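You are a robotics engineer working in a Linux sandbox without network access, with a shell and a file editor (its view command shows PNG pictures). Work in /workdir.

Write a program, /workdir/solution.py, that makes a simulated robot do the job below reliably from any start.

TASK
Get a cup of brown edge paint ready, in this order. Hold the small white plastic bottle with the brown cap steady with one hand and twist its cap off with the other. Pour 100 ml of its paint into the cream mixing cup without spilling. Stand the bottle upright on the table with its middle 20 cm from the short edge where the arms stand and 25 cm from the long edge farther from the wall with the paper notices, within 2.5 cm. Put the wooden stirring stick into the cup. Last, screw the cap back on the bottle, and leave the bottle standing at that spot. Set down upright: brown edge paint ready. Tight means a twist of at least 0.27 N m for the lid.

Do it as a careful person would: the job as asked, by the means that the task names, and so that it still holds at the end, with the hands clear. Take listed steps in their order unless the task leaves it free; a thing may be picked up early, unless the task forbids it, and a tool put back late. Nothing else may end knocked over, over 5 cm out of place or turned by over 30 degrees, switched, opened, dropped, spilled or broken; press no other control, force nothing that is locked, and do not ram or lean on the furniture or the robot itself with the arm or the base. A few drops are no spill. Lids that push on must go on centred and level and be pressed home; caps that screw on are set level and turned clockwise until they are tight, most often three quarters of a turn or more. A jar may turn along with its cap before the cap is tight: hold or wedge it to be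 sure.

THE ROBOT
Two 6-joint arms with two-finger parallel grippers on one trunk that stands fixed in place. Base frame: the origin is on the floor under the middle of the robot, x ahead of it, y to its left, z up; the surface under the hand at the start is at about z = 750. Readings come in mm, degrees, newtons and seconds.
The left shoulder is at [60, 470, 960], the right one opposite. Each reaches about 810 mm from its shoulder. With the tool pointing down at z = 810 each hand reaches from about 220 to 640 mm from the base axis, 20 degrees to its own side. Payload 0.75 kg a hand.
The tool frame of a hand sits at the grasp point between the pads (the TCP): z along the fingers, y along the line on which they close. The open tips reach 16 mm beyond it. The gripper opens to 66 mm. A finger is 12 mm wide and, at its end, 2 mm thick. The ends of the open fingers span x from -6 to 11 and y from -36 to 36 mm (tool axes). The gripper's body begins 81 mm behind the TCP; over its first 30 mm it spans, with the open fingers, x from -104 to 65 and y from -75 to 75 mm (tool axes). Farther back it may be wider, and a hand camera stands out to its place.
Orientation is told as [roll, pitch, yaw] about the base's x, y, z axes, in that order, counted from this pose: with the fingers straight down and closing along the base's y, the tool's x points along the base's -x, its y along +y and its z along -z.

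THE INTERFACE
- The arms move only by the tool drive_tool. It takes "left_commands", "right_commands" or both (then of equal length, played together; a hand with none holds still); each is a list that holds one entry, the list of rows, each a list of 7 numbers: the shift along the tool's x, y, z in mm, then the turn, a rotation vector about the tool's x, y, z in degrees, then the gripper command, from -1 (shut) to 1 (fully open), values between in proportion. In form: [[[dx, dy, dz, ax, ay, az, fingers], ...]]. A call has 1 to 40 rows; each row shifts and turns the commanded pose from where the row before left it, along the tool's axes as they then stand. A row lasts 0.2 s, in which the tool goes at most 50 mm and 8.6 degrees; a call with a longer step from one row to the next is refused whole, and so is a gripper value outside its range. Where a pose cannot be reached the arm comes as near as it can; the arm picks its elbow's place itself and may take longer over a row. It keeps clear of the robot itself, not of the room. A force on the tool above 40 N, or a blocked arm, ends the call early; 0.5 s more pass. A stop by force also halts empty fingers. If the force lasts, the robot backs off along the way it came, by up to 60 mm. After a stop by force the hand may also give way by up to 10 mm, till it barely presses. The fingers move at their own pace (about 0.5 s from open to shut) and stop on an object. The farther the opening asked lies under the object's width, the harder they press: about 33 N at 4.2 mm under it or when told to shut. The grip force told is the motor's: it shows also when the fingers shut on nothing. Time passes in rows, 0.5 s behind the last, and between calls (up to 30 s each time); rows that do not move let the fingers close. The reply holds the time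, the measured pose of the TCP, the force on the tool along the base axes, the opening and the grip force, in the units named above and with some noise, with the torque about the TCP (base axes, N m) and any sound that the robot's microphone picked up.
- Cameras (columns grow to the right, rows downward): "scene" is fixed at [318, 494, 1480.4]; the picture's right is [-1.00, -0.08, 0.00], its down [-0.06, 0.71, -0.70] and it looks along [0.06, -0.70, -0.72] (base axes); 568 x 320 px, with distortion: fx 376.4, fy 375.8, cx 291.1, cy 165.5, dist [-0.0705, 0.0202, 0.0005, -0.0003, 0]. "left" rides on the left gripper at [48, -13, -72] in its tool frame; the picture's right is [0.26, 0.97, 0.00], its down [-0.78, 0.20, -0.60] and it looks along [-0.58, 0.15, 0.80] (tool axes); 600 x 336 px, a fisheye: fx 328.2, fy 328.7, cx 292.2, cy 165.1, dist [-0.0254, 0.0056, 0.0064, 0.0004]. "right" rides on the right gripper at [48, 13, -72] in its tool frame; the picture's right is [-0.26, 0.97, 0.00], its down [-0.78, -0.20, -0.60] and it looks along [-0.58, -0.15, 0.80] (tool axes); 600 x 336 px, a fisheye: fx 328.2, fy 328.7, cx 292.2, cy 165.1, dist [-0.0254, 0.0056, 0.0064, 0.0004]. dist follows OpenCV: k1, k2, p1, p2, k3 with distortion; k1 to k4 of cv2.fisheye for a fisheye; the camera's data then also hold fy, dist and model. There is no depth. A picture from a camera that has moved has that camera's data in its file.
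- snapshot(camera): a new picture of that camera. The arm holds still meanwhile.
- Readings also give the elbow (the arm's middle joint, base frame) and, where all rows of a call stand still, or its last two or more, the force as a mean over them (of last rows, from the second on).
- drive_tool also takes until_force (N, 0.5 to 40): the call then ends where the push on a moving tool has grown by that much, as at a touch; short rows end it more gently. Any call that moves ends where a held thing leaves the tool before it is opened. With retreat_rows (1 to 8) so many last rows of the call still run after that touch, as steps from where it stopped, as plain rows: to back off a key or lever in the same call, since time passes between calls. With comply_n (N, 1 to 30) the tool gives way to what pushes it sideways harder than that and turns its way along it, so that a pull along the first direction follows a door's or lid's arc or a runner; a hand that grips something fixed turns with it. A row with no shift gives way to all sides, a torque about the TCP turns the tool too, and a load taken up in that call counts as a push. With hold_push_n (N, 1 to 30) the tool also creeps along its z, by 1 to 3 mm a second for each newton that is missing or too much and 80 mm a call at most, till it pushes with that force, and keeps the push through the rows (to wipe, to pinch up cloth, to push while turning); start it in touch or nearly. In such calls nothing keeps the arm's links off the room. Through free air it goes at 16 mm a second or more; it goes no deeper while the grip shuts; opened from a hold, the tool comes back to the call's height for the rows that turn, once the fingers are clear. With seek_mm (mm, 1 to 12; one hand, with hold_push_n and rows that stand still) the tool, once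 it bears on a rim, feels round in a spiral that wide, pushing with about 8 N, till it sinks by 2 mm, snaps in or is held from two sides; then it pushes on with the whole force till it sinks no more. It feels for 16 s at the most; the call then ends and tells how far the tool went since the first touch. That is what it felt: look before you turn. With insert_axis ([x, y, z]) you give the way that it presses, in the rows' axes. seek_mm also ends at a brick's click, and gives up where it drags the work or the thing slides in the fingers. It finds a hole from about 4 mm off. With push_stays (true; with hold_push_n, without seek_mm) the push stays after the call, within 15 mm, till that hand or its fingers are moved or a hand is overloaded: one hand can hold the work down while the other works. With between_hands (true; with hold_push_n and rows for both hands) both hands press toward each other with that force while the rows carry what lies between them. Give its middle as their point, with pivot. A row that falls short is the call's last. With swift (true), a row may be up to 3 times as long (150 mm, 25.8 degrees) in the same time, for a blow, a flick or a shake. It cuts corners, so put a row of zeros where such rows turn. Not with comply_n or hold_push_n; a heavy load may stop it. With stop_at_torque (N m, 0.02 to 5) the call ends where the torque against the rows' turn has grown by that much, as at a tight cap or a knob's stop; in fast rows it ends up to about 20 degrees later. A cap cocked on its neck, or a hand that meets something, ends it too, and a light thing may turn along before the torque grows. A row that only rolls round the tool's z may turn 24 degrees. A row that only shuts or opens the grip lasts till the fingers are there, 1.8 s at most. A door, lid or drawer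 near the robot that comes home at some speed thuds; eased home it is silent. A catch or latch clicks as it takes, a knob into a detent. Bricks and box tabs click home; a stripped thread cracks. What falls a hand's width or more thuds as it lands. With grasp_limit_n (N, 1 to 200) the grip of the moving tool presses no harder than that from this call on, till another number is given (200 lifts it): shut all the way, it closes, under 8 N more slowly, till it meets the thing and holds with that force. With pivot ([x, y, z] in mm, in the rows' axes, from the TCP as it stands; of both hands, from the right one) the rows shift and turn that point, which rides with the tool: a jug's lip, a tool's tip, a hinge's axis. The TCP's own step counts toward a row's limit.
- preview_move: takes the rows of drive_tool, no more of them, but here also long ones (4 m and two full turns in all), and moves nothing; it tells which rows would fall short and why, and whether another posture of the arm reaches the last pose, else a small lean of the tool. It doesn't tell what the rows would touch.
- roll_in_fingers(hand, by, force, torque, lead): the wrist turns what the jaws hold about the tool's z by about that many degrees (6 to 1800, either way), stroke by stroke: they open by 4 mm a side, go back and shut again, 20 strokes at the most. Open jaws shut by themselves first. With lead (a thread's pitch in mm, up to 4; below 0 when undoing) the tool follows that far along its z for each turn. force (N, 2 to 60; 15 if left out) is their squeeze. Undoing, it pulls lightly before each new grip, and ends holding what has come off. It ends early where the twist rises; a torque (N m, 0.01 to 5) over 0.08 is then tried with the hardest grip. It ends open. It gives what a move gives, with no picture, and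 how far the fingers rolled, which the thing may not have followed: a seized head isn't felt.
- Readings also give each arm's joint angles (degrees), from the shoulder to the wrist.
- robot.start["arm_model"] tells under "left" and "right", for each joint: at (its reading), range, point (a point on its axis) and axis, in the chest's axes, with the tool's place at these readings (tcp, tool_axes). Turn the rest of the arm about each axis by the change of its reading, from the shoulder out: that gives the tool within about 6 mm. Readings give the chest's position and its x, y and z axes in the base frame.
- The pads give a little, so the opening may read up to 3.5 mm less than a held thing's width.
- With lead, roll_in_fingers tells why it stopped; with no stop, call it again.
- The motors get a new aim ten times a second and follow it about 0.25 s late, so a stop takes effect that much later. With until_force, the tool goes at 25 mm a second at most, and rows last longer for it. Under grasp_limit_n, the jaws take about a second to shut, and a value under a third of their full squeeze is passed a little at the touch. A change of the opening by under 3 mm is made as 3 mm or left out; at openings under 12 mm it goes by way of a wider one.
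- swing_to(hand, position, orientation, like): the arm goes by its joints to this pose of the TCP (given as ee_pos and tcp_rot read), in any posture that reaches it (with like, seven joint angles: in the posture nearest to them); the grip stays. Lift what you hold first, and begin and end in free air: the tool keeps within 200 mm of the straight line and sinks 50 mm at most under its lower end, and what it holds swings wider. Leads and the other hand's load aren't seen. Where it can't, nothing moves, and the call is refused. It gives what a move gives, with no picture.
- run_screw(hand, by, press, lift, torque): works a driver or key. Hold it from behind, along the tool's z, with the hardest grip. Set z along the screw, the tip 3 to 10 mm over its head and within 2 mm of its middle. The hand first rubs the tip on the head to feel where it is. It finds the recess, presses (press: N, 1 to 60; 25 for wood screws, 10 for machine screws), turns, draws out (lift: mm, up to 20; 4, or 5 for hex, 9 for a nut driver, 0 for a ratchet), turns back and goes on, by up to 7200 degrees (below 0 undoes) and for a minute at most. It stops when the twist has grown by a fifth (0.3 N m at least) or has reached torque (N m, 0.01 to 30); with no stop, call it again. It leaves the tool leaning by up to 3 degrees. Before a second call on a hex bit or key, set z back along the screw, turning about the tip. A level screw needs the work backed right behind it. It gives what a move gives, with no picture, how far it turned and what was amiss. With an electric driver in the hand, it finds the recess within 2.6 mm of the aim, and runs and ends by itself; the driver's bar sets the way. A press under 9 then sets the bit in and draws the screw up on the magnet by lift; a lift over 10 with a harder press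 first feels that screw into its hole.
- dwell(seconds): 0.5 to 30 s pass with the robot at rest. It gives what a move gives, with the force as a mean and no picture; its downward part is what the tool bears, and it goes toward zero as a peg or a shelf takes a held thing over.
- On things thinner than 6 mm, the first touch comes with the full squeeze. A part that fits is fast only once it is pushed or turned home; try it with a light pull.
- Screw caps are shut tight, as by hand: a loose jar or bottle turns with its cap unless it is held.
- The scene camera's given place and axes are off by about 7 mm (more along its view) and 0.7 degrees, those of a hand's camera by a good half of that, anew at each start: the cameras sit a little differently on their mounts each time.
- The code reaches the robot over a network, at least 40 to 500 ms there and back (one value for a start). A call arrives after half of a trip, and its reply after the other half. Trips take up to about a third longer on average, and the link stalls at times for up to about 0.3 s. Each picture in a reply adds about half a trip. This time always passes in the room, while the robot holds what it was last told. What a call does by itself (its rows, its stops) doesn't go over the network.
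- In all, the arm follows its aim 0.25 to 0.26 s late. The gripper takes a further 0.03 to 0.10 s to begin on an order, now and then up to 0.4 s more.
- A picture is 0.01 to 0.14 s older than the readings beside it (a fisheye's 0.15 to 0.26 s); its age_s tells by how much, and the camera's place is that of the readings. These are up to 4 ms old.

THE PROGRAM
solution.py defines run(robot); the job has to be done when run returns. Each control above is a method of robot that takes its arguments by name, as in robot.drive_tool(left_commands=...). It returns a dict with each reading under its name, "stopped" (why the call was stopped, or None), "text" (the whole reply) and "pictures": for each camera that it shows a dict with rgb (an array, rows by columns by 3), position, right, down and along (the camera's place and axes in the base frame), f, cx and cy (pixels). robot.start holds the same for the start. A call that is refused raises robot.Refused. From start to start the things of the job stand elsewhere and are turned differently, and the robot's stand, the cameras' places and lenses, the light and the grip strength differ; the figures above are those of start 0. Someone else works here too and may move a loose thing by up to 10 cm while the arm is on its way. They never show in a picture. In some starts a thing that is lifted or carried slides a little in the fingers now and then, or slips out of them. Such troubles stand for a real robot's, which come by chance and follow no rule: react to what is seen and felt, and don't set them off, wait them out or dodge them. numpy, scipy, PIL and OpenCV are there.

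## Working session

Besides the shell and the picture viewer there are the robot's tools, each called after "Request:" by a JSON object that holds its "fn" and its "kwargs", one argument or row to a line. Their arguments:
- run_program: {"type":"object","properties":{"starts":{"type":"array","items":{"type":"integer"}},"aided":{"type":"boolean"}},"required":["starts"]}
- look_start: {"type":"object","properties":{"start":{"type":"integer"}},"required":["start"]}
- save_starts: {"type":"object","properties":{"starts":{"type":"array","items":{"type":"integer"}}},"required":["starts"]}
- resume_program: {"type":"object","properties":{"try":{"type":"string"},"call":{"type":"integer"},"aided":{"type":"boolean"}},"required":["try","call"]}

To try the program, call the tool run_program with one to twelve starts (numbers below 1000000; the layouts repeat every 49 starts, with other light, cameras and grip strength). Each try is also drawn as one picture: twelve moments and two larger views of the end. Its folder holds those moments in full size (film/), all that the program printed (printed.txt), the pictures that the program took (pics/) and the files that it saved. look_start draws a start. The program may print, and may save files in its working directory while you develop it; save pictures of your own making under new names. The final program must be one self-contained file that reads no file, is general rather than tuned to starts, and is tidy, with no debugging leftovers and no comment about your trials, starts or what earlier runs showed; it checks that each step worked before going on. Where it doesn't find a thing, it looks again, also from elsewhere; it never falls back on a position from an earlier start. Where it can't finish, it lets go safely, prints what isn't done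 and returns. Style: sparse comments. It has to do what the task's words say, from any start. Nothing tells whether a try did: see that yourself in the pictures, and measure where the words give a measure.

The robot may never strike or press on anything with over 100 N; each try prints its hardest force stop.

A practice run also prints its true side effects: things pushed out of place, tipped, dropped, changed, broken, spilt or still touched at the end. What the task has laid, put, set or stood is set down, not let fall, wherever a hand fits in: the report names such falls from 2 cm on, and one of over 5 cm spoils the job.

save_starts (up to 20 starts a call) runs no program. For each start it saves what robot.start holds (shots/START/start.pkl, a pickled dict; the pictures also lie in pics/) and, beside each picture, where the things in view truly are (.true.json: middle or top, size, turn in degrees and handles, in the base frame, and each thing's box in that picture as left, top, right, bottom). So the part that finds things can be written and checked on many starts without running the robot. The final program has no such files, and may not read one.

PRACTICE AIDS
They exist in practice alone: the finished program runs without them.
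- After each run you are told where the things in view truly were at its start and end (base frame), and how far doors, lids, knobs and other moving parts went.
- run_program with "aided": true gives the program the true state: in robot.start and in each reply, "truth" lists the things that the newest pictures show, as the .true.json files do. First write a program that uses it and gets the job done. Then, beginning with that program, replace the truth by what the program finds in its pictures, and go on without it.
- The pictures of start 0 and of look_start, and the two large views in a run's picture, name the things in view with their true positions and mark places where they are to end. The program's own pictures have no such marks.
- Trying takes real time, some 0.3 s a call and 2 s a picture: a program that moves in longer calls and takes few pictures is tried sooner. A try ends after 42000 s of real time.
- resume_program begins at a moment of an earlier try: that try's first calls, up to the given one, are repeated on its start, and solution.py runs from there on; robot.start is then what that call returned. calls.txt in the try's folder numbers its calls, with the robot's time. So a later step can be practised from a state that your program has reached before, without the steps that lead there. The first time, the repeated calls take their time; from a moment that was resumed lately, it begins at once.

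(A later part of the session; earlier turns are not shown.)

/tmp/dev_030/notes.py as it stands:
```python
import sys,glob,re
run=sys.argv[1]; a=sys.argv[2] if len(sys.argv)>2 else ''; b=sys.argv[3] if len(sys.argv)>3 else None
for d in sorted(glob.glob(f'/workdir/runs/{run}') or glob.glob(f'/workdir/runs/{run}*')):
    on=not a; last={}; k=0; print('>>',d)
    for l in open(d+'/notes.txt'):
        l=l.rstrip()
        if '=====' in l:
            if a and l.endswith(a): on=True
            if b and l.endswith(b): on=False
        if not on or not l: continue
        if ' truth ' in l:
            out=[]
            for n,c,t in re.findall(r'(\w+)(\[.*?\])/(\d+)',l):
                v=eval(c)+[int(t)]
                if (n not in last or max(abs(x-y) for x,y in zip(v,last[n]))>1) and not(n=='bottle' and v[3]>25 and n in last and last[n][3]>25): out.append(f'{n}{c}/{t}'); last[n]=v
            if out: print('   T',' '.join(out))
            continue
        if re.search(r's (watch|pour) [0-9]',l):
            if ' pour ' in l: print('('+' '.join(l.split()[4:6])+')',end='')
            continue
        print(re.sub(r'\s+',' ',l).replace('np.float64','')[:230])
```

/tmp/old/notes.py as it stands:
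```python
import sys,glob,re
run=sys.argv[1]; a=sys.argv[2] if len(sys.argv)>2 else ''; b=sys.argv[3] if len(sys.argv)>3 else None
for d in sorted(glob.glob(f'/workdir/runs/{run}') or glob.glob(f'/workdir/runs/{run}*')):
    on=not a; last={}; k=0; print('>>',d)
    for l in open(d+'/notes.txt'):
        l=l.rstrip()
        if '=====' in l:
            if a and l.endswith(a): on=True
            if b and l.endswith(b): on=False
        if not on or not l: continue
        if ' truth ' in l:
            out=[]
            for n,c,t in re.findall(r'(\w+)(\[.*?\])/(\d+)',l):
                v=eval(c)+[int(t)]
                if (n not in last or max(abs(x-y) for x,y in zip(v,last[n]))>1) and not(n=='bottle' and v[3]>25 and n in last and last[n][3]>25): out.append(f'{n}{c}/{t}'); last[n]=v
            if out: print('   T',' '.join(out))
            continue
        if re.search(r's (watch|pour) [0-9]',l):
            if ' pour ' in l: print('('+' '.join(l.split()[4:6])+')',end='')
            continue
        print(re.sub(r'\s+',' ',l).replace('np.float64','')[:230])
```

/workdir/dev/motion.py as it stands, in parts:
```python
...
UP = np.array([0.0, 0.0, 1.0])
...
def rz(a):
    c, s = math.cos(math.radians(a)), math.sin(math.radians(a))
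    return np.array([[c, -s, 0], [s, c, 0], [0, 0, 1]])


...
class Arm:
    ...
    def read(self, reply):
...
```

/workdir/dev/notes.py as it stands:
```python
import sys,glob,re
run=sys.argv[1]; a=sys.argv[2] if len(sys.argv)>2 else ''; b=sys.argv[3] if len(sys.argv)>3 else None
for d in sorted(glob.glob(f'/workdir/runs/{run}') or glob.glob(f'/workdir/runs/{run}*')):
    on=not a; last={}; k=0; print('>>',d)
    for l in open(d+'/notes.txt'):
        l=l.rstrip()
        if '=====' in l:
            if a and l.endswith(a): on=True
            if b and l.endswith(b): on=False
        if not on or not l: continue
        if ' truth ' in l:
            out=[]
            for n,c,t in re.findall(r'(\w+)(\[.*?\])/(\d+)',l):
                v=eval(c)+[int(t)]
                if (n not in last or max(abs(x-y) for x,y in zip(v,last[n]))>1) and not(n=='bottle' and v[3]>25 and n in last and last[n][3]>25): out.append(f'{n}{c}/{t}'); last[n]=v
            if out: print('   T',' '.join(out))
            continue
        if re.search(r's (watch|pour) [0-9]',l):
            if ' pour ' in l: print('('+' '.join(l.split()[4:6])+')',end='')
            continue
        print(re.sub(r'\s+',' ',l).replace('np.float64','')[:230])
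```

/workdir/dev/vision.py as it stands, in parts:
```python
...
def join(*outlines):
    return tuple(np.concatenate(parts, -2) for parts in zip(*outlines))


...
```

```bash
cd /workdir; python dev/notes.py 037_start19601 screw_cap | grep -v " learn .*True" | cut -c1-150 | tail -32; grep -n "right truth" runs/037_start19601/notes.txt | tail -7 | cut -c1-150; ls runs/037_start19601/pics | grep png | tr '\n' ' '
```

```text
   T lid[404, -91, 927]/12
#298 351s sight right [404.29 -83.02 897.87] [0.06 0.14] 0.76 tool [-6.17 1.29 38.52] dq [ 0.5 0.1 -0. 0.1 -0.7 -1.9]
#304 359s hook [-0.58 -2.15 -0.33] [ 1. -1. 7.]
#305 360s hook [ 2.68 1.23 -5.54] [-15. -16. -1.]
#306 362s hook [-0.99 -0.83 -6.25] [16. 11. -2.]
#307 363s hook [ 1.34 1.51 -5.95] [-10. -13. 1.]
#308 366s hook [ 1.67 1.5 -9.26] [-15. -19. -3.]
#309 368s hook [ 0.19 0.38 -9.32] [16. 20. 2.]
   T lid[405, -86, 897]/1
#319 377s centred [-0.25 0. 6.81] 32.0 [-0.26 0.08 -9.51] [ 7. 10. 14.]
#321 381s twist 49.84 0.02 [ 0.24 -0.19 -10.2 ] None
#322 384s twist 99.79 0.09 [ 0.11 -0.51 -10.7 ] None
#323 386s twist 149.59 0.09 [ -0.45 -0.32 -11.51] None
#324 389s twist 199.39 0.07 [ -0.93 -0.01 -11.61] None
#325 396s twist 249.47 0.09 [ -1.2 0.21 -12.11] None
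#326 400s STOPPED drive_tool stopped in row 14 (right hand): the torque grew by the amount asked; the commanded pose is now the measured one
#326 400s twist 266.48 -0.08 [ -1.16 0.08 -12.31] None
#327 401s twist 267.66 0.33 [ -1.17 -0.02 -12.31] None
#328 402s twist 268.36 0.37 [ -1.17 -0.02 -12.31] None
#329 403s twist 269.06 0.37 [ -1.17 -0.02 -12.31] None
#330 404s twist 269.65 0.39 [ -1.18 -0.01 -12.31] None
#331 404s twist 270.14 0.36 [ -1.18 -0.11 -12.31] None
#332 405s twist 270.74 0.4 [ -1.18 -0.11 -12.31] None
#333 406s twist 271.47 0.38 [ -1.16 -0.11 -12.41] None
#334 407s twist 271.96 0.44 [ -1.07 -0.11 -12.41] None
   T lid[405, -87, 894]/1
#335 407s ===== leave
#340 416s down 6 [ 0.3 -1.7 -0.3] [-7. 11. 13.]
   T lid[407, -88, 894]/0
#345 422s sight left [406.1 -86.87 899.34] [ 0.79 -1.82] 0.69 tool [-61.21 1.34 79.08] dq [ 0.5 0.1 -0.3 -0.6 2.2 -2. ]
#345 422s spot [402.5 -84.17 898. ] [406.1 -86.87 899.34]
#348 431s cpu 1.4
18:      right truth bottle[407, -87, 824]/0 cup[620, 62, 795]/0 stick[635, 67, 824]/84 lid[398, -87, 966]/4
21:      right truth bottle[406, -87, 825]/0 cup[620, 62, 795]/0 stick[635, 67, 824]/84 lid[404, -91, 927]/12
30:      right truth bottle[406, -86, 824]/1 cup[620, 62, 795]/0 stick[635, 67, 824]/84 lid[405, -86, 897]/1
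31:      right truth bottle[405, -87, 824]/1 cup[620, 62, 795]/0 stick[635, 67, 824]/84 lid[405, -86, 897]/1
32:      right truth bottle[405, -87, 825]/1 cup[620, 62, 795]/0 stick[635, 67, 824]/84 lid[405, -86, 897]/1
34:      right truth bottle[405, -87, 824]/1 cup[620, 62, 795]/0 stick[635, 67, 824]/84 lid[405, -86, 897]/1
50:      right truth bottle[406, -87, 824]/1 cup[620, 62, 795]/0 stick[635, 67, 824]/84 lid[405, -87, 894]/1
276_left.png 277_scene.png 280_left.png 284_left.png 293_right.png 294_right.png 302_right.png 315_right.png 318_right.png 321_right.png 325_right.png 342_right.png 352_left.png 
```

```bash
cd /workdir; grep -h "cap in hand" runs/037_start19601/notes.txt | cut -c1-150; cat > dev/q18.py <<'E'
PARTS=['motion']; exec(open('/workdir/dev/env.py').read())
first=True
for d in sorted(glob.glob('/workdir/runs/03*')):
    if not os.path.exists(d+'/log.pkl'): continue
    log=pickle.load(open(d+'/log.pkl','rb')); out=[]; cup=None
    for i,(n,k,o) in sorted(log.items()):
        T={t['name']:t for t in o.get('truth',[])}
        if 'mixing cup' in T: cup=np.array(T['mixing cup']['centre'])
        s=T.get('stirring stick')
        if n=='snapshot' and k['camera']=='left' and s and s['centre'][2]>825 and cup is not None:
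            if first: print(s); first=False
            c=np.array(s['centre']); t=s.get('tilt',0)
            if 'axes' in s: a=np.array(s['axes'][0])
            else: a=rz(s['yaw'])[:,0]*abs(math.cos(math.radians(t)))+UP*math.sin(math.radians(t))
            a=a*np.sign(a[2])
            out.append(f"#{i} c{(c-cup)[:2].round()} z{c[2]:.0f} tilt{t:.0f} tip{(c-75*a-cup)[:2].round()}")
    if out: print(os.path.basename(d)[4:],' | '.join(out[-2:]))
E
python dev/q18.py | cut -c1-420
```

```text
#289 344s cap in hand (([-7.64,  0.01,  8.77]), np.float64(0.14385646891880063), np.float64(0.7848837209302326)) [ 0.02 -0.1   7.69]
{'name': 'stirring stick', 'centre': [590.0, 137.0, 954.0], 'size': [150.0, 14.0, 4.0], 'yaw': 34.0, 'tilt': 94, 'foot_top_z': [879.0, 1029.0]}
start10036 #218 c[6. 8.] z954 tilt94 tip[2. 5.] | #225 c[4. 4.] z833 tilt94 tip[-0.  1.]
start2042 #308 c[ 4. 11.] z982 tilt84 tip[0. 4.] | #316 c[ 2. 10.] z853 tilt84 tip[-2.  3.]
start3058 #249 c[6. 5.] z951 tilt84 tip[ 0. -0.] | #253 c[8. 4.] z829 tilt84 tip[1. 0.]
start4007 #210 c[6. 5.] z950 tilt82 tip[16.  2.] | #213 c[5. 3.] z829 tilt82 tip[15.  0.]
start5019 #230 c[9. 1.] z944 tilt91 tip[8. 0.] | #233 c[ 7. -5.] z829 tilt92 tip[ 5. -7.]
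start6073 #202 c[-1.  6.] z949 tilt94 tip[ 2. 10.] | #205 c[2. 4.] z831 tilt95 tip[ 5. 10.]
start7011 #195 c[13. 10.] z961 tilt96 tip[20.  7.] | #198 c[12.  9.] z834 tilt95 tip[18.  6.]
start8029 #230 c[21.  9.] z1012 tilt92 tip[19.  7.] | #238 c[19.  3.] z887 tilt92 tip[17.  1.]
start9056 #197 c[2. 7.] z957 tilt92 tip[-0.  5.] | #200 c[3. 2.] z831 tilt92 tip[1. 0.]
start4909 #226 c[13.  2.] z955 tilt89 tip[12.  2.] | #234 c[7. 2.] z829 tilt89 tip[6. 2.]
start4912 #245 c[1. 7.] z953 tilt82 tip[ 8. 15.] | #250 c[3. 6.] z832 tilt83 tip[ 9. 13.]
start4915 #225 c[1. 7.] z954 tilt85 tip[-3.  2.] | #232 c[1. 5.] z832 tilt85 tip[-2. -1.]
start4925 #271 c[ 2. 12.] z952 tilt89 tip[ 2. 11.] | #274 c[3. 5.] z834 tilt89 tip[3. 4.]
start4928 #319 c[7. 1.] z952 tilt95 tip[ 3. -4.] | #322 c[ 7. -2.] z832 tilt96 tip[ 3. -9.]
start4933 #290 c[ 7. 12.] z1002 tilt84 tip[2. 6.] | #295 c[ 6. 10.] z873 tilt84 tip[1. 4.]
start4944 #218 c[3. 3.] z952 tilt83 tip[-5.  7.] | #222 c[-1. -2.] z829 tilt83 tip[-9.  3.]
start4936 #291 c[ 0. 13.] z948 tilt86 tip[ 2. 18.] | #294 c[ 3. 12.] z829 tilt87 tip[ 4. 16.]
start9805 #308 c[5. 0.] z958 tilt84 tip[11.  5.] | #316 c[5. 4.] z832 tilt84 tip[12.  8.]
start9806 #305 c[ 5. -2.] z948 tilt90 tip[ 5. -2.] | #313 c[ 1. -5.] z832 tilt90 tip[ 1. -5.]
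start9808 #212 c[4. 5.] z954 tilt87 tip[2. 2.] | #215 c[3. 3.] z830 tilt86 tip[ 0. -1.]
start9809 #237 c[ 6. -6.] z950 tilt91 tip[ 5. -7.] | #240 c[ 5. -6.] z829 tilt90 tip[ 5. -6.]
start9810 #232 c[8. 9.] z950 tilt89 tip[7. 8.] | #237 c[7. 6.] z829 tilt89 tip[6. 5.]
start9811 #201 c[8. 2.] z951 tilt89 tip[7. 2.] | #204 c[5. 0.] z829 tilt89 tip[ 4. -0.]
start9814 #258 c[5. 5.] z952 tilt85 tip[-1.  3.] | #261 c[3. 3.] z830 tilt85 tip[-3.  0.]
start9816 #210 c[6. 0.] z954 tilt82 tip[16. -0.] | #216 c[ 4. -1.] z830 tilt82 tip[14. -2.]
start9818 #227 c[4. 4.] z956 tilt90 tip[4. 4.] | #230 c[4. 6.] z832 tilt89 tip[3. 5.]
start9822 #205 c[3. 1.] z957 tilt84 tip[-4.  5.] | #213 c[ 2. -2.] z829 tilt84 tip[-5.  2.]
start19601 #253 c[11.  7.] z946 tilt94 tip[16. 10.] | #259 c[10.  8.] z828 tilt94 tip[15. 10.]
start19626 #243 c[4. 5.] z962 tilt84 tip[-3.  1.] | #246 c[5. 6.] z835 tilt84 tip[-2.  2.]
start19627 #256 c[4. 3.] z950 tilt86 tip[9. 3.] | #263 c[2. 4.] z829 tilt85 tip[9. 3.]
start19629 #222 c[6. 3.] z956 tilt89 tip[5. 2.] | #228 c[4. 2.] z829 tilt89 tip[3. 1.]
```

```bash
cd /workdir && ls && ls dev && grep -n "0.7 \* flow" dev/*.py
```

```text
dev
pics
runs
shots
solution.py
start0
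view
an1.py
base.py
body.py
build.sh
cal1.py
cal2.py
d1.py
d2.py
ed.py
env.py
final.py
final_035.py.txt
fing.py
finish.py
head.py
job.py
jumps.py
lib.py
logw.py
lst.py
m0.txt
m1.txt
m2.py
m2.txt
mock.py
mockall.sh
mos.py
motion.py
notes.py
old
ov.py
plan.py
pm.py
pr.sh
q1.py
q10.py
q11.py
q12.py
q13.py
q14.py
q15.py
q16.py
q17.py
q18.py
q2.py
q3.py
q4.py
q5.py
q6.py
q7.py
q8.py
q9.py
shapes.py
steps.py
t1.py
t2.py
t3.py
t4.py
t5.py
t6.py
t7.py
t8.py
t9.py
tries.sh
vision.py
wrap.py
x3.py
x4.py
x5.py
x6.py
x7.py
dev/steps.py:447:            if poured + 0.7 * flow + 1.5 >= DOSE or blind > 1 or (tilt >= TILTS[-1] and flow < 0.2) or len(history) > 150:
```

```bash
cd /workdir && cat dev/final.py && cat dev/steps.py
```

```text
import ast,re,sys
parts=['head','motion','body','vision','shapes','plan','job','steps','finish']
src=''.join(open(f'/workdir/dev/{n}.py').read() for n in parts)
src='\n'.join(l for l in src.split('\n') if not l.rstrip().endswith('#D'))
src=re.sub(r'\n{4,}','\n\n\n',src)
tree=ast.parse(src)
for w in ('note(','traceback','pickle','truth','#D','open('): assert w not in src,w
names={n.id for n in ast.walk(tree) if isinstance(n,ast.Name) and isinstance(n.ctx,ast.Load)}|{n.attr for n in ast.walk(tree) if isinstance(n,ast.Attribute) and isinstance(n.ctx,ast.Load)}
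print('unused defs',[n.name for n in ast.walk(tree) if isinstance(n,(ast.FunctionDef,ast.ClassDef)) and n.name not in names and not n.name.startswith('__')])
print('unused attrs',{n.attr for n in ast.walk(tree) if isinstance(n,ast.Attribute) and isinstance(n.ctx,ast.Store)}-names)
print('unused globals',{t.id for n in tree.body if isinstance(n,ast.Assign) for t in ast.walk(n) if isinstance(t,ast.Name) and isinstance(t.ctx,ast.Store)}-names)
for f in ast.walk(tree):
    if isinstance(f,ast.FunctionDef):
        N=[n for n in ast.walk(f) if isinstance(n,ast.Name)]
        u=({n.id for n in N if isinstance(n.ctx,ast.Store)}|{a.arg for a in f.args.args})-{n.id for n in N if isinstance(n.ctx,ast.Load)}-{'_','self'}
        if u: print('unused in',f.name,u)
print(src.count('\n'),'lines; longest',max(map(len,src.split('\n'))))
open(sys.argv[1] if len(sys.argv)>1 else '/workdir/solution.py','w').write(src)


GRASP, PITCHES, CAP_DEPTH, STICK_GRIP = 72.0, (9, 14), 7.0, 57.0
DOSE, POUR_SPAN, TWIST, WRIST_SPRING, HOOK, OFF_CENTRE = 100.0, 760.0, 0.43, 0.19, 11.0, 2.5
TILTS = np.array([0, 15, 30, 45, 55, 62, 70, 78, 86, 94, 102, 114.0])
HELD_ML = np.array([[40, 52, 60, 68, 72, 76, 80, 84, 88, 92, 96, 100, 104, 114], [320, 285, 260, 238, 223, 200, 166, 127, 89, 55, 28, 14, 6, -14.0]])


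def withdrawn(R, length):
    """The way back from a grip on the bottle, along which the hand's camera keeps it in sight."""
    if R[2, 2] < -0.5:
        return length * unit(UP - 3 * R[:, 2] * [1, 1, 0])
    return max(0, 0.5 * length - 15) * UP - length * unit(R[:, 2] * [1, 1, 0])


class Job(Watch):
    def side_grasps(self, mouth, pitches):
        """Level grips of the left hand on the bottle; pitches holds a cost for each pitch of the hand."""
        for off, pitch in itertools.product(range(-80, 81, 3), pitches):
            R = aim(bearing(mouth - self.left.shoulder) + off, pitch)
            yield 0.1 * abs(off) + pitches[pitch], [(mouth - GRASP * UP + withdrawn(R, back), R) for back in (85, 48, 20, -5)], R

    def grasp_cost(self, mouth, pitches=PITCHES):
        grasps = self.side_grasps(mouth, dict(zip(pitches, pitches)))
        best = self.rank(self.left, grasps, need=6, bent=-1, width=66, load=NOTHING, touching=("bottle", "arm"))
        return best[0] if best else 200

    def cap_grasps(self, cap, leans, wrist=None):
        arm = self.right
        for lean in leans:
            for heading in bearing(cap - arm.shoulder) + (np.arange(-30, 31, 15) if lean else np.arange(0, 360, 4)):
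                R = aim(heading, 90 - lean)
                poses = [(cap - CAP_DEPTH * R[:, 2] + withdrawn(R, back), R) for back in (70, 30, 0)]
                q = arm.ik(*poses[-1], np.array([0, 0, 0, 0, 90, 0]))
                if q is not None:
                    yield lean + (0 if wrist is None else 3 * abs(q[5] - wrist)), poses, R

    def under_right(self, mouth, margin=0):
        return self.right.span(mouth) < 556 - margin

    def free_places(self, near):
        """Places on the table that are clear of the other things and of the bottle's spot, the nearest first."""
        places = grid([*near[:2], TABLE], [240, 240, 0], 12)
        away = lambda point: np.linalg.norm((places - point)[:, :2], axis=1)
        good = self.on_table(places, 60, 330) & (away(self.cup) > 105) & (away(self.spot()) > 40)
        if self.handle is None and "stick" not in (self.left.holds, self.right.holds) and self.scan(self.spot_stick, self.right):
            good &= np.all([away(point) > 45 for point in stick_outline(self.stick)[0]], 0)
        if self.cap is not None:
            good &= away(self.cap) > 70
        order = np.argsort(away(near) + np.maximum(0, 160 - away(self.cup)))
        return places[order[good[order]]]

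    def work_spot(self):
        """The nearest free place for the bottle's mouth that suits both hands."""
        for place in self.free_places(self.mouth) + BOTTLE * UP:
            if self.under_right(place, 16) and self.left.span(place) < 735 and self.grasp_cost(place) < 42:
                return place
        raise Stuck("there is no free place for the bottle")

    def close_on_bottle(self, arm, widths):
        arm.relax()
        arm.grip(0)
        note("closed", arm.name, arm.width)  #D
        if not widths[0] < arm.width < widths[1]:
            arm.grip(66)
            return False
        arm.mouth, arm.up = (self.mouth - arm.p) @ arm.R, UP @ arm.R
        arm.holds, arm.load = "bottle", bottle_balls(arm.mouth, arm.up)
        self.bottle_put(self.mouth)
        return True

    def find_again(self, name, arm):
        self.park(arm)
        self.seek(name, arm)

    def take_bottle(self):
        arm = self.left
        arm.grip(66)
        for _ in range(6):
            aimed = self.mouth.copy()
            # The hand's pitch on the bottle stays till that stands at its spot, so it has to suit the spot, too.
            pitches = {pitch: self.grasp_cost(self.spot(), [pitch]) for pitch in PITCHES}
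            path, R = self.plan(arm, self.side_grasps(aimed, pitches), "the bottle", need=4, bent=-1, touching=("bottle",))
            self.travel(arm, path[0])
            if not self.sight_bottle(arm, 130):
                self.find_again("bottle", arm)
                continue
            if self.cup_moved() or norm((self.mouth - aimed)[:2]) > 15:
                continue
            for back, reach in ((48, 10), (24, 10), (-2, 0)):
                self.check(arm, arm.go(self.mouth - GRASP * UP + withdrawn(R, back), R, speed=10, settle=1.0))
                if reach and not self.sight_bottle(arm, reach):
                    break
            else:
                if self.close_on_bottle(arm, (46, 58)):
                    return
            self.back_off(arm)
        raise Stuck("the bottle could not be gripped")

    def back_off(self, arm, length=85):
        p, R = arm.fk(arm.goal)
        poses = [(p + withdrawn(R, back), R) for back in np.linspace(0, length, 7)]
        path = next((path for n in (7, 6, 5, 4) for path in arm.traces(poses[:n], arm.goal)), None)
        self.check(arm, arm.follow(path, speed=12) if path else "out of reach")

    def reach_cap(self, leans, wrist=None):
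        """Bring the open right hand round the cap."""
        arm = self.right
        for _ in range(6):
            aimed = self.mouth.copy()
            path, R = self.plan(arm, self.cap_grasps(self.mouth + CAP_SEAT * UP, leans, wrist), "the cap", touching=("bottle", "arm"))
            self.travel(arm, path[0])
            if not self.sight_bottle(arm, 130):
                self.find_again("bottle", arm)
                continue
            if norm((self.mouth - aimed)[:2]) > 15:
                continue
            for back, enough in ((35, 0.7), (0, 0.7), (0, 0.7), (0, 0.9), (0, 1.3), (0, 1.7), (0, 2.0)):
                target = self.mouth + CAP_SEAT * UP - CAP_DEPTH * R[:, 2] + withdrawn(R, back)
                if norm((target - arm.p) * [1, 1, 0.5]) < enough:
                    break
                self.check(arm, arm.go(target, R, speed=8, settle=1.0 if back else 0.6))
                arm.relax()
                if not self.sight_bottle(arm, 10):
                    break
            if norm(self.mouth + CAP_SEAT * UP - CAP_DEPTH * R[:, 2] - arm.p) < 2.5:
                return
            self.back_off(arm, 50)
        raise Stuck("the cap could not be reached")

    def upright(self, arm):
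        R = arm.fk(arm.goal)[1]
        return between(R @ arm.up, UP) @ R

    def carries(self, arm, end, turn):
        """Poses that take the bottle upright to end, past the cup or over it."""
        p, R = arm.fk(arm.goal)
        start, R = p + R @ arm.mouth, self.upright(arm)
        for lift in (34, 126):
            z = max(TABLE + BOTTLE + lift, min(start[2], end[2]))
            n = int(max(norm(end - start) / 25, abs(turn) / 8)) + 2
            places = [(*start[:2], z)], np.linspace((*start[:2], z), (*end[:2], z), n)[1:], np.linspace((*end[:2], z), end, 4)[1:]
            turns = [0, *np.linspace(0, turn, n)[1:], turn, turn, turn]
            yield lift / 5, [(place - rz(a) @ R @ arm.mouth, rz(a) @ R) for place, a in zip(np.vstack(places), turns)]

    def carry(self, arm, place):
        """Stand the held bottle with its mouth at place, and keep hold of it."""
        def choices():
            for turn in range(-100, 101, 4):
                R = rz(turn) @ self.upright(arm)
                poses = [(place - R @ arm.mouth + withdrawn(R, back), R) for back in (-4, 45, 85)]
                away = self.rank(arm, [(0, poses, None)], need=4, width=66, load=NOTHING, touching=("arm", "bottle"))
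                for cost, poses in self.carries(arm, place + 15 * UP, turn) if away else ():
                    yield cost + 0.05 * abs(turn) + away[0], poses, None

        path, _ = self.plan(arm, choices(), "carry the bottle", need=5, start=arm.goal, touching=("table",))
        self.check(arm, arm.follow(path[:-1], speed=18, turn=4))
        if arm is self.left:
            self.bottle_slid()
        R = self.upright(arm)
        self.check(arm, arm.go(place + 15 * UP - R @ arm.mouth, R, speed=10, turn=4, settle=1.5))
        if not self.press_down(arm, 20, 40):
            raise Stuck("the bottle does not come to rest on the table")
        self.bottle_put(arm.p + arm.R @ arm.mouth)

    def press_down(self, arm, first, most):
        """Lower the hand till it falls short of its command, and tell whether it did."""
        p = arm.fk(arm.goal)[0]
        for depth in range(first, most + 1, 3):
            self.check(arm, arm.go(p - depth * UP, least=0, speed=4, free=False))
            note("down", depth, (arm.p - p).round(1), arm.force.round())  #D
            if arm.p[2] > p[2] - depth + 3.5:
                arm.relax()
                return True
        return False

    def let_go(self, arm):
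        arm.relax()
        arm.grip(66, rows=2)
        arm.holds, arm.load = None, NOTHING
        self.back_off(arm, 85 if arm is self.left else 50)

    def carry_by_cap(self, place):
        arm = self.right
        self.reach_cap((0, 15, 30, 45))
        if not self.close_on_bottle(arm, (28, 36)):
            raise Stuck("the bottle could not be taken by its cap")
        self.carry(arm, place)
        self.let_go(arm)
        self.sight_bottle(arm, 36)
        self.park(arm)

    def hindrance(self, cup, span=math.inf):
        """How much a cup at that place would hinder the left hand: at the bottle's spot, or by standing beyond its span."""
        self.cup, actual = cup, self.cup
        cost = self.grasp_cost(self.spot()) if norm((cup - self.spot())[:2]) > 75 and self.left.span(cup) < span else 200
        self.cup = actual
        return cost

    def cup_shifts(self, arm, span):
        """Ways to take the cup by its rim and set it a little aside."""
        things = np.vstack([self.mouth, *stick_outline(self.stick)[0]])
        for shift in (length * rz(azimuth)[:, 0] for length in (35, 90) for azimuth in range(0, 360, 30)):
            way = np.linspace(self.cup, self.cup + shift, 4)[1:]
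            gaps = np.linalg.norm((way[:, None] - things)[..., :2], axis=-1).min(0)
            if gaps[0] < 75 or gaps[1:].min() < 38 or not self.on_table(way[-1], 45, 330):
                continue
            cost = self.hindrance(way[-1], span) + norm(shift) + 0.5 * max(0, self.left.span(way[-1]) - 720)
            for lean, off, side in itertools.product((15, 30, 45), (-30, 0, 30), (1, -1)) if cost < 200 else ():
                R = aim(bearing(self.cup - arm.shoulder) + off, 90 - lean)
                out = side * R[:, 1]
                p = self.cup + 33.3 * out - 12 * UP - 8 * R[:, 2]
                places = p + withdrawn(R, 120) - 20 * out, p + 42 * UP, p, p + 7 * UP, p + shift + 7 * UP, p + shift, p + shift + 50 * UP
                yield cost + 0.3 * abs(lean - 30), [(place, R) for place in places], shift

    def shift_cup(self, arm, path, shift):
        arm.grip(66)
        self.travel(arm, path[0])
        if self.cup_moved(self.look(arm.name)):
            return
        arm.grip(26)
        for q in path[1:3]:
            self.check(arm, arm.go(*arm.fk(q), speed=10, settle=1.5))
        arm.relax()
        level = arm.p[2]
        try:
            arm.grip(0, grasp_limit_n=20)
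            self.look(arm.name)  #D
            self.check(arm, arm.follow(path[3:5], speed=5))
            self.check(arm, arm.go([*arm.fk(path[5])[0][:2], level], speed=3, settle=1.5))
            self.look(arm.name)  #D
        finally:
            arm.relax()
            arm.grip(26, rows=3, grasp_limit_n=200)
        self.check(arm, arm.go(*arm.fk(path[6]), speed=8))
        arm.grip(66)
        self.cup = self.cup + shift
        self.known.loosen("cup", 1)

    def make_room(self, span=POUR_SPAN):
        """Shift the cup, by less than 5 cm if that will do, where it bars the way to the bottle's spot or stands too far to pour into."""
        for _ in range(4):
            if self.hindrance(self.cup, span) < (64 if norm(self.cup - self.cup_home) < 15 else 150):
                return
            if self.left.holds and self.right.holds:
                self.lay_cap_aside()
            arms = [arm for arm in self.arms.values() if not arm.holds]
            self.seek("stick", arms[0])
            plans = [(self.rank(arm, self.cup_shifts(arm, span), width=26, touching=("cup",)), arm) for arm in arms]
            best, arm = min(plans, key=lambda plan: plan[0][0] if plan[0] else math.inf)
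            if not best:
                return
            note("cup shift", arm.name, round(best[0]), self.cup, best[2])  #D
            self.shift_cup(arm, *best[1:])
            self.find_again("cup", arm)

    def hold_bottle(self):
        """End with the left hand holding the bottle on the table, where the right hand can stand over it."""
        arm, place = self.left, None
        if not arm.holds:
            if self.capped and self.grasp_cost(self.mouth) > 48:
                self.carry_by_cap(self.work_spot())
            place = None if self.under_right(self.mouth) else self.work_spot()
            self.take_bottle()
        if not self.under_right(self.mouth) or self.bottle_lifted():
            self.carry(arm, self.work_spot() if place is None else place)

    def bottle_lifted(self):
        return norm(self.left.p + self.left.R @ self.left.mouth - self.mouth) > 15

    def roll(self, angle, step=8.0, **options):
        """Turn the right hand about its own axis, clockwise from above."""
        arm, rows = self.right, math.ceil(abs(angle) / step)
        arm.goal = arm.goal + [0, 0, 0, 0, 0, angle]
        return arm.play(arm.cmd + np.outer(np.arange(1, rows + 1) / rows, [0, 0, 0, 0, 0, angle]), **options)

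    def shift_grip(self, angle):
        arm = self.right
        arm.relax()
        arm.grip(50, rows=2)
        self.check(arm, self.roll(angle))
        arm.grip(0)

    def pull_cap(self):
        """Lift the cap, unless the bottle follows it."""
        arm, p, level = self.right, self.right.p, self.left.p[2]
        for lift in (10, 18, 26):
            stopped = arm.go(p + lift * UP, speed=4, free=False)
            note("pulled", arm.p - p, self.left.p[2] - level)  #D
            if stopped or self.left.p[2] > level + 2.5:
                break
            if arm.p[2] > p[2] + 11 and arm.width > 28:
                arm.holds, self.capped = "cap", False
                return True
        arm.go(p, speed=4, free=False)
        return False

    def unscrew(self):
        arm = self.right
        for _ in range(4):
            note("cap width", arm.width)  #D
            if not 28 < arm.width < 36:
                raise Stuck("the cap is not between the fingers")
            stopped = self.roll(-166 - arm.goal[5])
            arm.relax()
            if not stopped and self.pull_cap():
                return
            self.shift_grip(160 - arm.goal[5])
        raise Stuck("the cap does not come off")

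    def uncap(self):
        arm = self.right
        self.hold_bottle()
        if self.capped:
            self.reach_cap((0,), 160)
            arm.grip(0)
            arm.holds, arm.up, arm.load = "thread", UP @ arm.R, np.array([[*(self.mouth + CAP_SEAT * UP - arm.p) @ arm.R, 19]])
            self.unscrew()
            self.back_off(arm, 40)
            if not self.sight_bottle(arm, 10):
                raise Stuck("the bottle does not look open")

    def pour_pose(self, R, tilt, high):
        """The left hand's pose with the bottle, upright at R, tilted to the hand's left and its lip so high over the cup."""
        ahead = unit(R[:, 2] * [1, 1, 0])
        out, turn = np.cross(UP, ahead), rot(-tilt * ahead)
        lip = self.cup + np.interp(tilt, [0, 30, 45, 55, 70], [-85, -55, -32, -12, 2]) * out - 6 * ahead + high * UP
        return lip - 13 * turn @ out - turn @ R @ self.left.mouth, turn @ R

    def pour_heights(self, R):
        """For each tilt, the lowest height of the lip at which bottle and hand stay clear of the cup."""
        balls, heights = np.vstack([hand_balls(self.left.width, 1), self.left.load]), []
        for tilt in TILTS:
            high, margin = np.interp(tilt, [0, 60, 90], [90, 40, 16]), np.interp(tilt, [45, 62], [15, 9])
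            while post_gap(placed(balls, *self.pour_pose(R, tilt, high)), self.cup, 35) < margin:
                high += 2
            heights.append(high)
        return np.maximum.accumulate(heights[::-1])[::-1]

    def plan_pour(self):
        """The way to the cup, the pose for pouring, and a posture from which the right hand sees the paint rise."""
        left, right = self.left, self.right
        level, ways, mask = self.upright(left), [], self.field(right)
        heights = self.pour_heights(level)
        for turn in range(-100, 101, 5):
            R = rz(turn) @ level
            poses = [self.pour_pose(R, *at) for at in zip(TILTS, heights)]
            carries = [(*carry, None) for carry in self.carries(left, poses[0][0] + R @ left.mouth, turn)]
            carry = self.rank(left, carries, start=left.goal, touching=("arm", "table"))
            pour = carry and self.rank(left, [(0.05 * abs(turn), poses, None)], start=carry[1][-1], touching=("arm", "table", "cup"))
            if pour:
                ways.append((carry[0] + pour[0], carry[1], pour[1], R))
        for _, carry, pour, R in sorted(ways, key=lambda way: way[0])[::3]:
            sweep = np.vstack([left.balls(q) for q in carry[::3] + pour[::2]])
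            watch = self.rank(right, self.pour_views(mask, pour[-4]), need=18, other=sweep)
            if watch:
                note("pour way", heights.round(), round(_), round(watch[0]), round(self.last_gap), watch[2], pour[-4].round(), watch[1][0].round())  #D
                return carry, R, watch[1][0]
        raise Stuck("there is no way to pour and watch")

    def pour_views(self, mask, q):
        left, right = self.left, self.right
        (p, R), balls = left.fk(q), left.balls(q)
        for azimuth, (distance, rise) in itertools.product(range(165, 360, 15), ((210, 59), (250, 59), (300, 58), (340, 52), (400, 50))):
            eye = self.cup + distance * rz(azimuth) @ ry(-rise)[:, 0]
            cup = Lathe(self.cup, UP, eye)
            line, rim = cup.arc(30, -47, 1.9, 4.4, 15)[0], cup_outline(cup)[0][::3]
            neck = bottle_outline(Lathe(p + R @ left.mouth, R @ left.up, eye), False)[0][:50:3]
            P = np.vstack([line, rim, neck])
            clear = np.r_[in_sight(eye, P[:-len(neck)], balls), in_sight(eye, neck, balls[:-len(left.load)])]
            weight = np.r_[np.full(len(line), 5), np.full(len(rim) + len(neck), 2)]
            if clear[:len(line)].sum() < 11:
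                continue
            for at, turned in self.viewpoints(right, self.cup, [distance], [rise], [azimuth], ((-0.33, -0.3), (-0.6, -0.3))):
                seen = clear & mask.sees((P - at) @ turned)
                yield weight @ ~seen + 0.15 * (distance - 210), [(at, turned)], (azimuth, distance, int(weight @ ~seen))

    def watch(self, rim):
        """From the right hand: the cup, the bottle's mouth if it shows, and the millilitres in the cup if they do."""
        left, view = self.left, self.look("right")
        mouth, axis = rim[0] + left.p + left.R @ left.mouth - self.cup, between(UP, rim[1]) @ left.R @ left.up
        found = find_bottle(view, grid(mouth, [18, 18, 9], 3), 3, False, axis)
        if found and found.share > 0.6:
            # The height is better known from the arm than from the apparent size.
            ray = found[0] - view.eye
            mouth, axis = found[0] + 0.6 * ray * (mouth[2] - found[0][2]) / ray[2], found[1]
        else:
            found = None
        view.hide_balls(bottle_balls(mouth, axis) + [0, 0, 0, 1])
        x, _, share, _ = fit(view, lambda x: cup_outline(Lathe(x[:3], lean(rim[1], x[3:]), view.eye)), [*rim[0], 0, 0], [3, 3, 1, 0.3, 0.3], (4, 2, 2))
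        level = paint_level(view, x[:3], lean(rim[1], x[3:])) if share > 0.55 else None
        note("watch", view.rgb.shape[0] * 0, (x[:3] - rim[0]).round(1), round(share, 2), found and found.share, np.array(paint_level.last))  #D
        return found and between(rim[1], UP) @ (mouth - x[:3]), level and millilitres(level)

    def bring_to_cup(self):
        """Place the right hand to watch the cup, and carry the bottle next to it."""
        self.cup_moved()
        for _ in range(4):
            if self.left.span(self.cup) > POUR_SPAN + 5 - 15 * self.setbacks:
                self.make_room(POUR_SPAN - 15 * self.setbacks)
            carry, R, q = self.plan_pour()
            self.travel(self.right, q)
            self.right.relax()
            view, aimed = self.look("right"), self.cup
            view.hide_balls(self.left.balls())
            rim = self.spot_cup(view, self.cup, 130)
            note("rim", rim and (rim[0], np.degrees(rim[1][:2]), self.cup, rim.share))  #D
            if not rim:
                self.find_again("cup", self.right)
            elif norm(self.cup - aimed) < 10:
                self.check(self.left, self.left.follow(carry, speed=16, turn=4))
                self.bottle_slid()
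                return R, rim
        raise Stuck("the cup does not stay in sight")

    def tilt_to(self, R, tilt, **how):
        arm, heights = self.left, self.pour_heights(R)
        now = math.degrees(math.acos(min(1, (arm.fk(arm.goal)[1] @ arm.up)[2])))
        poses = [self.pour_pose(R, t, np.interp(t, TILTS, heights)) for t in np.linspace(now, tilt, int(abs(tilt - now) / 5) + 2)[1:]]
        path = next(arm.traces(poses, arm.goal), None)
        self.check(arm, arm.follow(path, **how) if path else "out of reach")

    def approach_cup(self, R, rim):
        """Tilt the bottle till its lip is over the cup, short of pouring; gives the tilt and the millilitres in the cup."""
        arm = self.left
        for tilt in (30, 45, 52):
            self.tilt_to(R, tilt, speed=12, turn=4)
            if self.bottle_slid():
                self.tilt_to(R, tilt, speed=8, turn=4)
            arm.settle(2.0)
            offset, poured = self.watch(rim)
            if offset is not None:
                note("cup from lip", arm.p + arm.R @ arm.mouth - offset - self.cup)  #D
                self.cup = arm.p + arm.R @ arm.mouth - offset
        if poured is None:
            raise Stuck("the inside of the cup is not in sight")
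        return tilt, poured

    def dose(self, R, rim, tilt, poured):
        """Tilt on as the paint rises, till nearly enough has run; gives the tilt and the millilitres last seen."""
        arm, blind = self.left, 0
        history = [(arm.reply["clock"], poured)]
        while True:
            earlier = history[max(0, len(history) - 3)]
            flow = (poured - earlier[1]) / max(history[-1][0] - earlier[0], 1)
            note("pour", arm.reply["clock"], round(tilt, 1), round(poured, 1), round(flow, 1))  #D
            if poured + 0.7 * flow + 1.5 >= DOSE or blind > 1 or (tilt >= TILTS[-1] and flow < 0.2) or len(history) > 150:
                return tilt, poured
            # The paint is thick: what it has yet to give at this tilt is some seconds' flow.
            more = np.clip(0.45 * (DOSE - poured - 2.5 * flow), 2, 11)
            tilt = min(tilt + 3, np.interp(more - np.interp(tilt, *HELD_ML), -HELD_ML[1], HELD_ML[0]))
            self.tilt_to(R, tilt, speed=12, turn=4)
            offset, seen = self.watch(rim)
            if offset is not None:
                self.cup[:2] += 0.4 * np.clip(arm.p + arm.R @ arm.mouth - offset - self.cup, -6, 6)[:2]
            blind = blind + 1 if seen is None else 0
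            poured = max(poured - 2, seen or 0)
            history.append((arm.reply["clock"], poured))

    def pour(self):
        if not self.left.holds:
            self.take_bottle()
        R, rim = self.bring_to_cup()
        try:
            tilt, poured = self.approach_cup(R, rim)
            for _ in range(4):
                tilt, poured = self.dose(R, rim, tilt, poured)
                self.tilt_to(R, max(tilt - 22, 50), speed=25, turn=8)
                self.left.call("dwell", seconds=3)
                seen = [ml for ml in (self.watch(rim)[1] for _ in range(3)) if ml is not None]
                note("poured", seen)  #D
                if not seen:
                    raise Stuck("the paint in the cup is not in sight")
                poured = np.median(seen)
                if poured > DOSE - 4 or tilt >= TILTS[-1]:
                    break
                tilt -= 3
                self.tilt_to(R, tilt, speed=12, turn=4)
        finally:
            self.tilt_to(R, 0, speed=14, turn=4)
        self.poured = poured
        self.bottle_slid()
        if abs(poured - DOSE) > 10:
            self.faults.append(f"the cup holds about {poured:.0f} ml instead of {DOSE:.0f}")

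    def off_spot(self):
        return norm((self.mouth - self.spot())[:2])

    def set_down(self, place):
        """Stand the bottle at place with the left hand, let go and see where it stands."""
        arm = self.left
        if norm((self.mouth - place)[:2]) > 9 or self.bottle_lifted():
            self.carry(arm, place)
        else:
            self.press_down(arm, 6, 30)
        self.let_go(arm)
        if not self.sight_bottle(arm, 36):
            self.find_again("bottle", arm)
        note("spot", place, self.mouth)  #D

    def stand_bottle(self):
        self.park(self.right)
        self.cup_moved()
        if self.hindrance(self.cup) > 150:
            if self.left.holds:
                self.set_down(self.work_spot())
            self.make_room(math.inf)
        for allowed in (13, 13, 16, 20):
            if not self.left.holds:
                if self.off_spot() < allowed:
                    return
                self.take_bottle()
            self.set_down(self.spot())
        raise Stuck("the bottle does not stay at its spot")
```

```bash
cd /workdir && sed -i 's/poured + 0.7 \* flow + 1.5 >= DOSE/poured + 0.7 * flow + 2 >= DOSE/' dev/steps.py && grep -n "0.7 \* flow" dev/steps.py && python dev/final.py && cp solution.py dev/final_038.py.txt && python -c "import ast;ast.parse(open('solution.py').read())" && diff dev/final_035.py.txt solution.py
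```

```text
447:            if poured + 0.7 * flow + 2 >= DOSE or blind > 1 or (tilt >= TILTS[-1] and flow < 0.2) or len(history) > 150:
unused defs []
unused attrs set()
unused globals set()
2131 lines; longest 155
711a712,722
> def find_held_cap(view, near):
>     """The cap as a hand's camera sees it between the fingers, in the tool frame, or None; a slight lean is put down to noise."""
>     def outline(x):
>         lathe = Lathe(x[:3], ry(x[3]) @ rx(x[4]) @ -UP, view.eye)
>         return join(lathe.arc(16.1, 7.8, -np.pi, np.pi, 46), lathe.walls(16.5, -8, 16.5, 6, 4), lathe.arc(16.4, -8, -1, 1, 26, DARK_IN))
> 
>     fits = [fit(view, outline, [*place, turn, 0], [4, 1, 4, 3, 1.5], (8, 5, 3, 2)) for place in grid(near, [8, 0, 4], 4) for turn in (-7, 0, 7)]
>     x, _, share, spread = max(fits, key=lambda found: found.share - 0.005 * (norm(found.x[:3] - near) + abs(found.x[3])))
>     return Sighting(x[:3], ry(x[3] - np.clip(x[3], -3, 3)) @ -UP, share, spread) if share > 0.5 else None
> 
> 
998c1009
<     def look(self, camera, cap=False):
---
>     def look(self, camera):
1003c1014
<                 hide_hand(view, arm, arm.p, arm.R, cap)
---
>                 hide_hand(view, arm, arm.p, arm.R)
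1232c1243
< DOSE, POUR_SPAN, TWIST, WRIST_SPRING, HOOK = 100.0, 760.0, 0.43, 0.19, 11.0
---
> DOSE, POUR_SPAN, TWIST, WRIST_SPRING, HOOK, OFF_CENTRE = 100.0, 760.0, 0.43, 0.19, 11.0, 2.5
1663c1674
<             if poured + 0.7 * flow + 1.5 >= DOSE or blind > 1 or (tilt >= TILTS[-1] and flow < 0.2) or len(history) > 150:
---
>             if poured + 0.7 * flow + 2 >= DOSE or blind > 1 or (tilt >= TILTS[-1] and flow < 0.2) or len(history) > 150:
1945,1946c1956,1960
<         """Measure where the held cap's middle is in the tool frame."""
<         arm, view = self.right, self.look("right", cap=True)
---
>         arm, view = self.right, self.own_view(self.right)
>         hide_hand(view, arm, np.zeros(3), np.eye(3), but_cap=True)
>         found = find_held_cap(view, arm.load[0, :3])
>         if found:
>             arm.load[0, :3], arm.up = found.place, found.axis
1948,1954c1962,1963
<         def outline(x):
<             lathe = Lathe(arm.p + arm.R @ x[:3], arm.R @ lean(-UP, x[3:]), view.eye)
<             return join(cap_outline(lathe), lathe.near_arc(16.4, -8, 26, DARK_IN, 0.8))
< 
<         found = fit(view, outline, [*arm.load[0, :3], 0, 0], [3, 1, 3, 1.5, 1.5], (10, 5, 3, 2))
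<         if found.share > 0.45:
<             arm.load[0, :3] = found.x[:3]
---
>     def cap_opening(self):
>         return self.right.load[0, :3] - 8 * self.right.up
1958,1959c1967
<         arm = self.right
<         return arm.p + arm.R @ (arm.load[0, :3] + [0, 0, 8]) - self.mouth
---
>         return self.right.p + self.right.R @ self.cap_opening() - self.mouth
1963,1964c1971,1972
<         R = rot(tilt * axis) @ R
<         return self.mouth + aside * np.cross(axis, UP) + high * UP + along * axis - R @ (self.right.load[0, :3] + [0, 0, 8]), R
---
>         R = rot(tilt * axis) @ R @ between(self.right.up, -UP)
>         return self.mouth + aside * np.cross(axis, UP) + high * UP + along * axis - R @ self.cap_opening(), R
1986a1995,2007
>     def centre_on_cap(self):
>         """Grip the seated cap anew, so that the wrist turns it about its own axis."""
>         arm, left = self.right, self.left
>         arm.relax()
>         on_bottle = (arm.p + arm.R @ arm.load[0, :3] - left.p) @ left.R
>         arm.grip(50, rows=2)
>         cap = left.p + left.R @ on_bottle
>         self.check(arm, arm.go(cap + CAP_DEPTH * UP, between(arm.R[:, 2], -UP) @ arm.R, speed=4, settle=0.7))
>         arm.relax()
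>         arm.grip(0)
>         arm.load[0, :3], arm.up = (cap - arm.p) @ arm.R * [1, 0, 1], -UP
>         self.check(arm, arm.go(arm.p - (self.cap_offset()[2] + 14) * UP, speed=2, free=False))
> 
2018a2040,2041
>                 if abs(arm.load[0, 0]) > OFF_CENTRE or abs(arm.up[0]) > 0.03:
>                     self.centre_on_cap()
```

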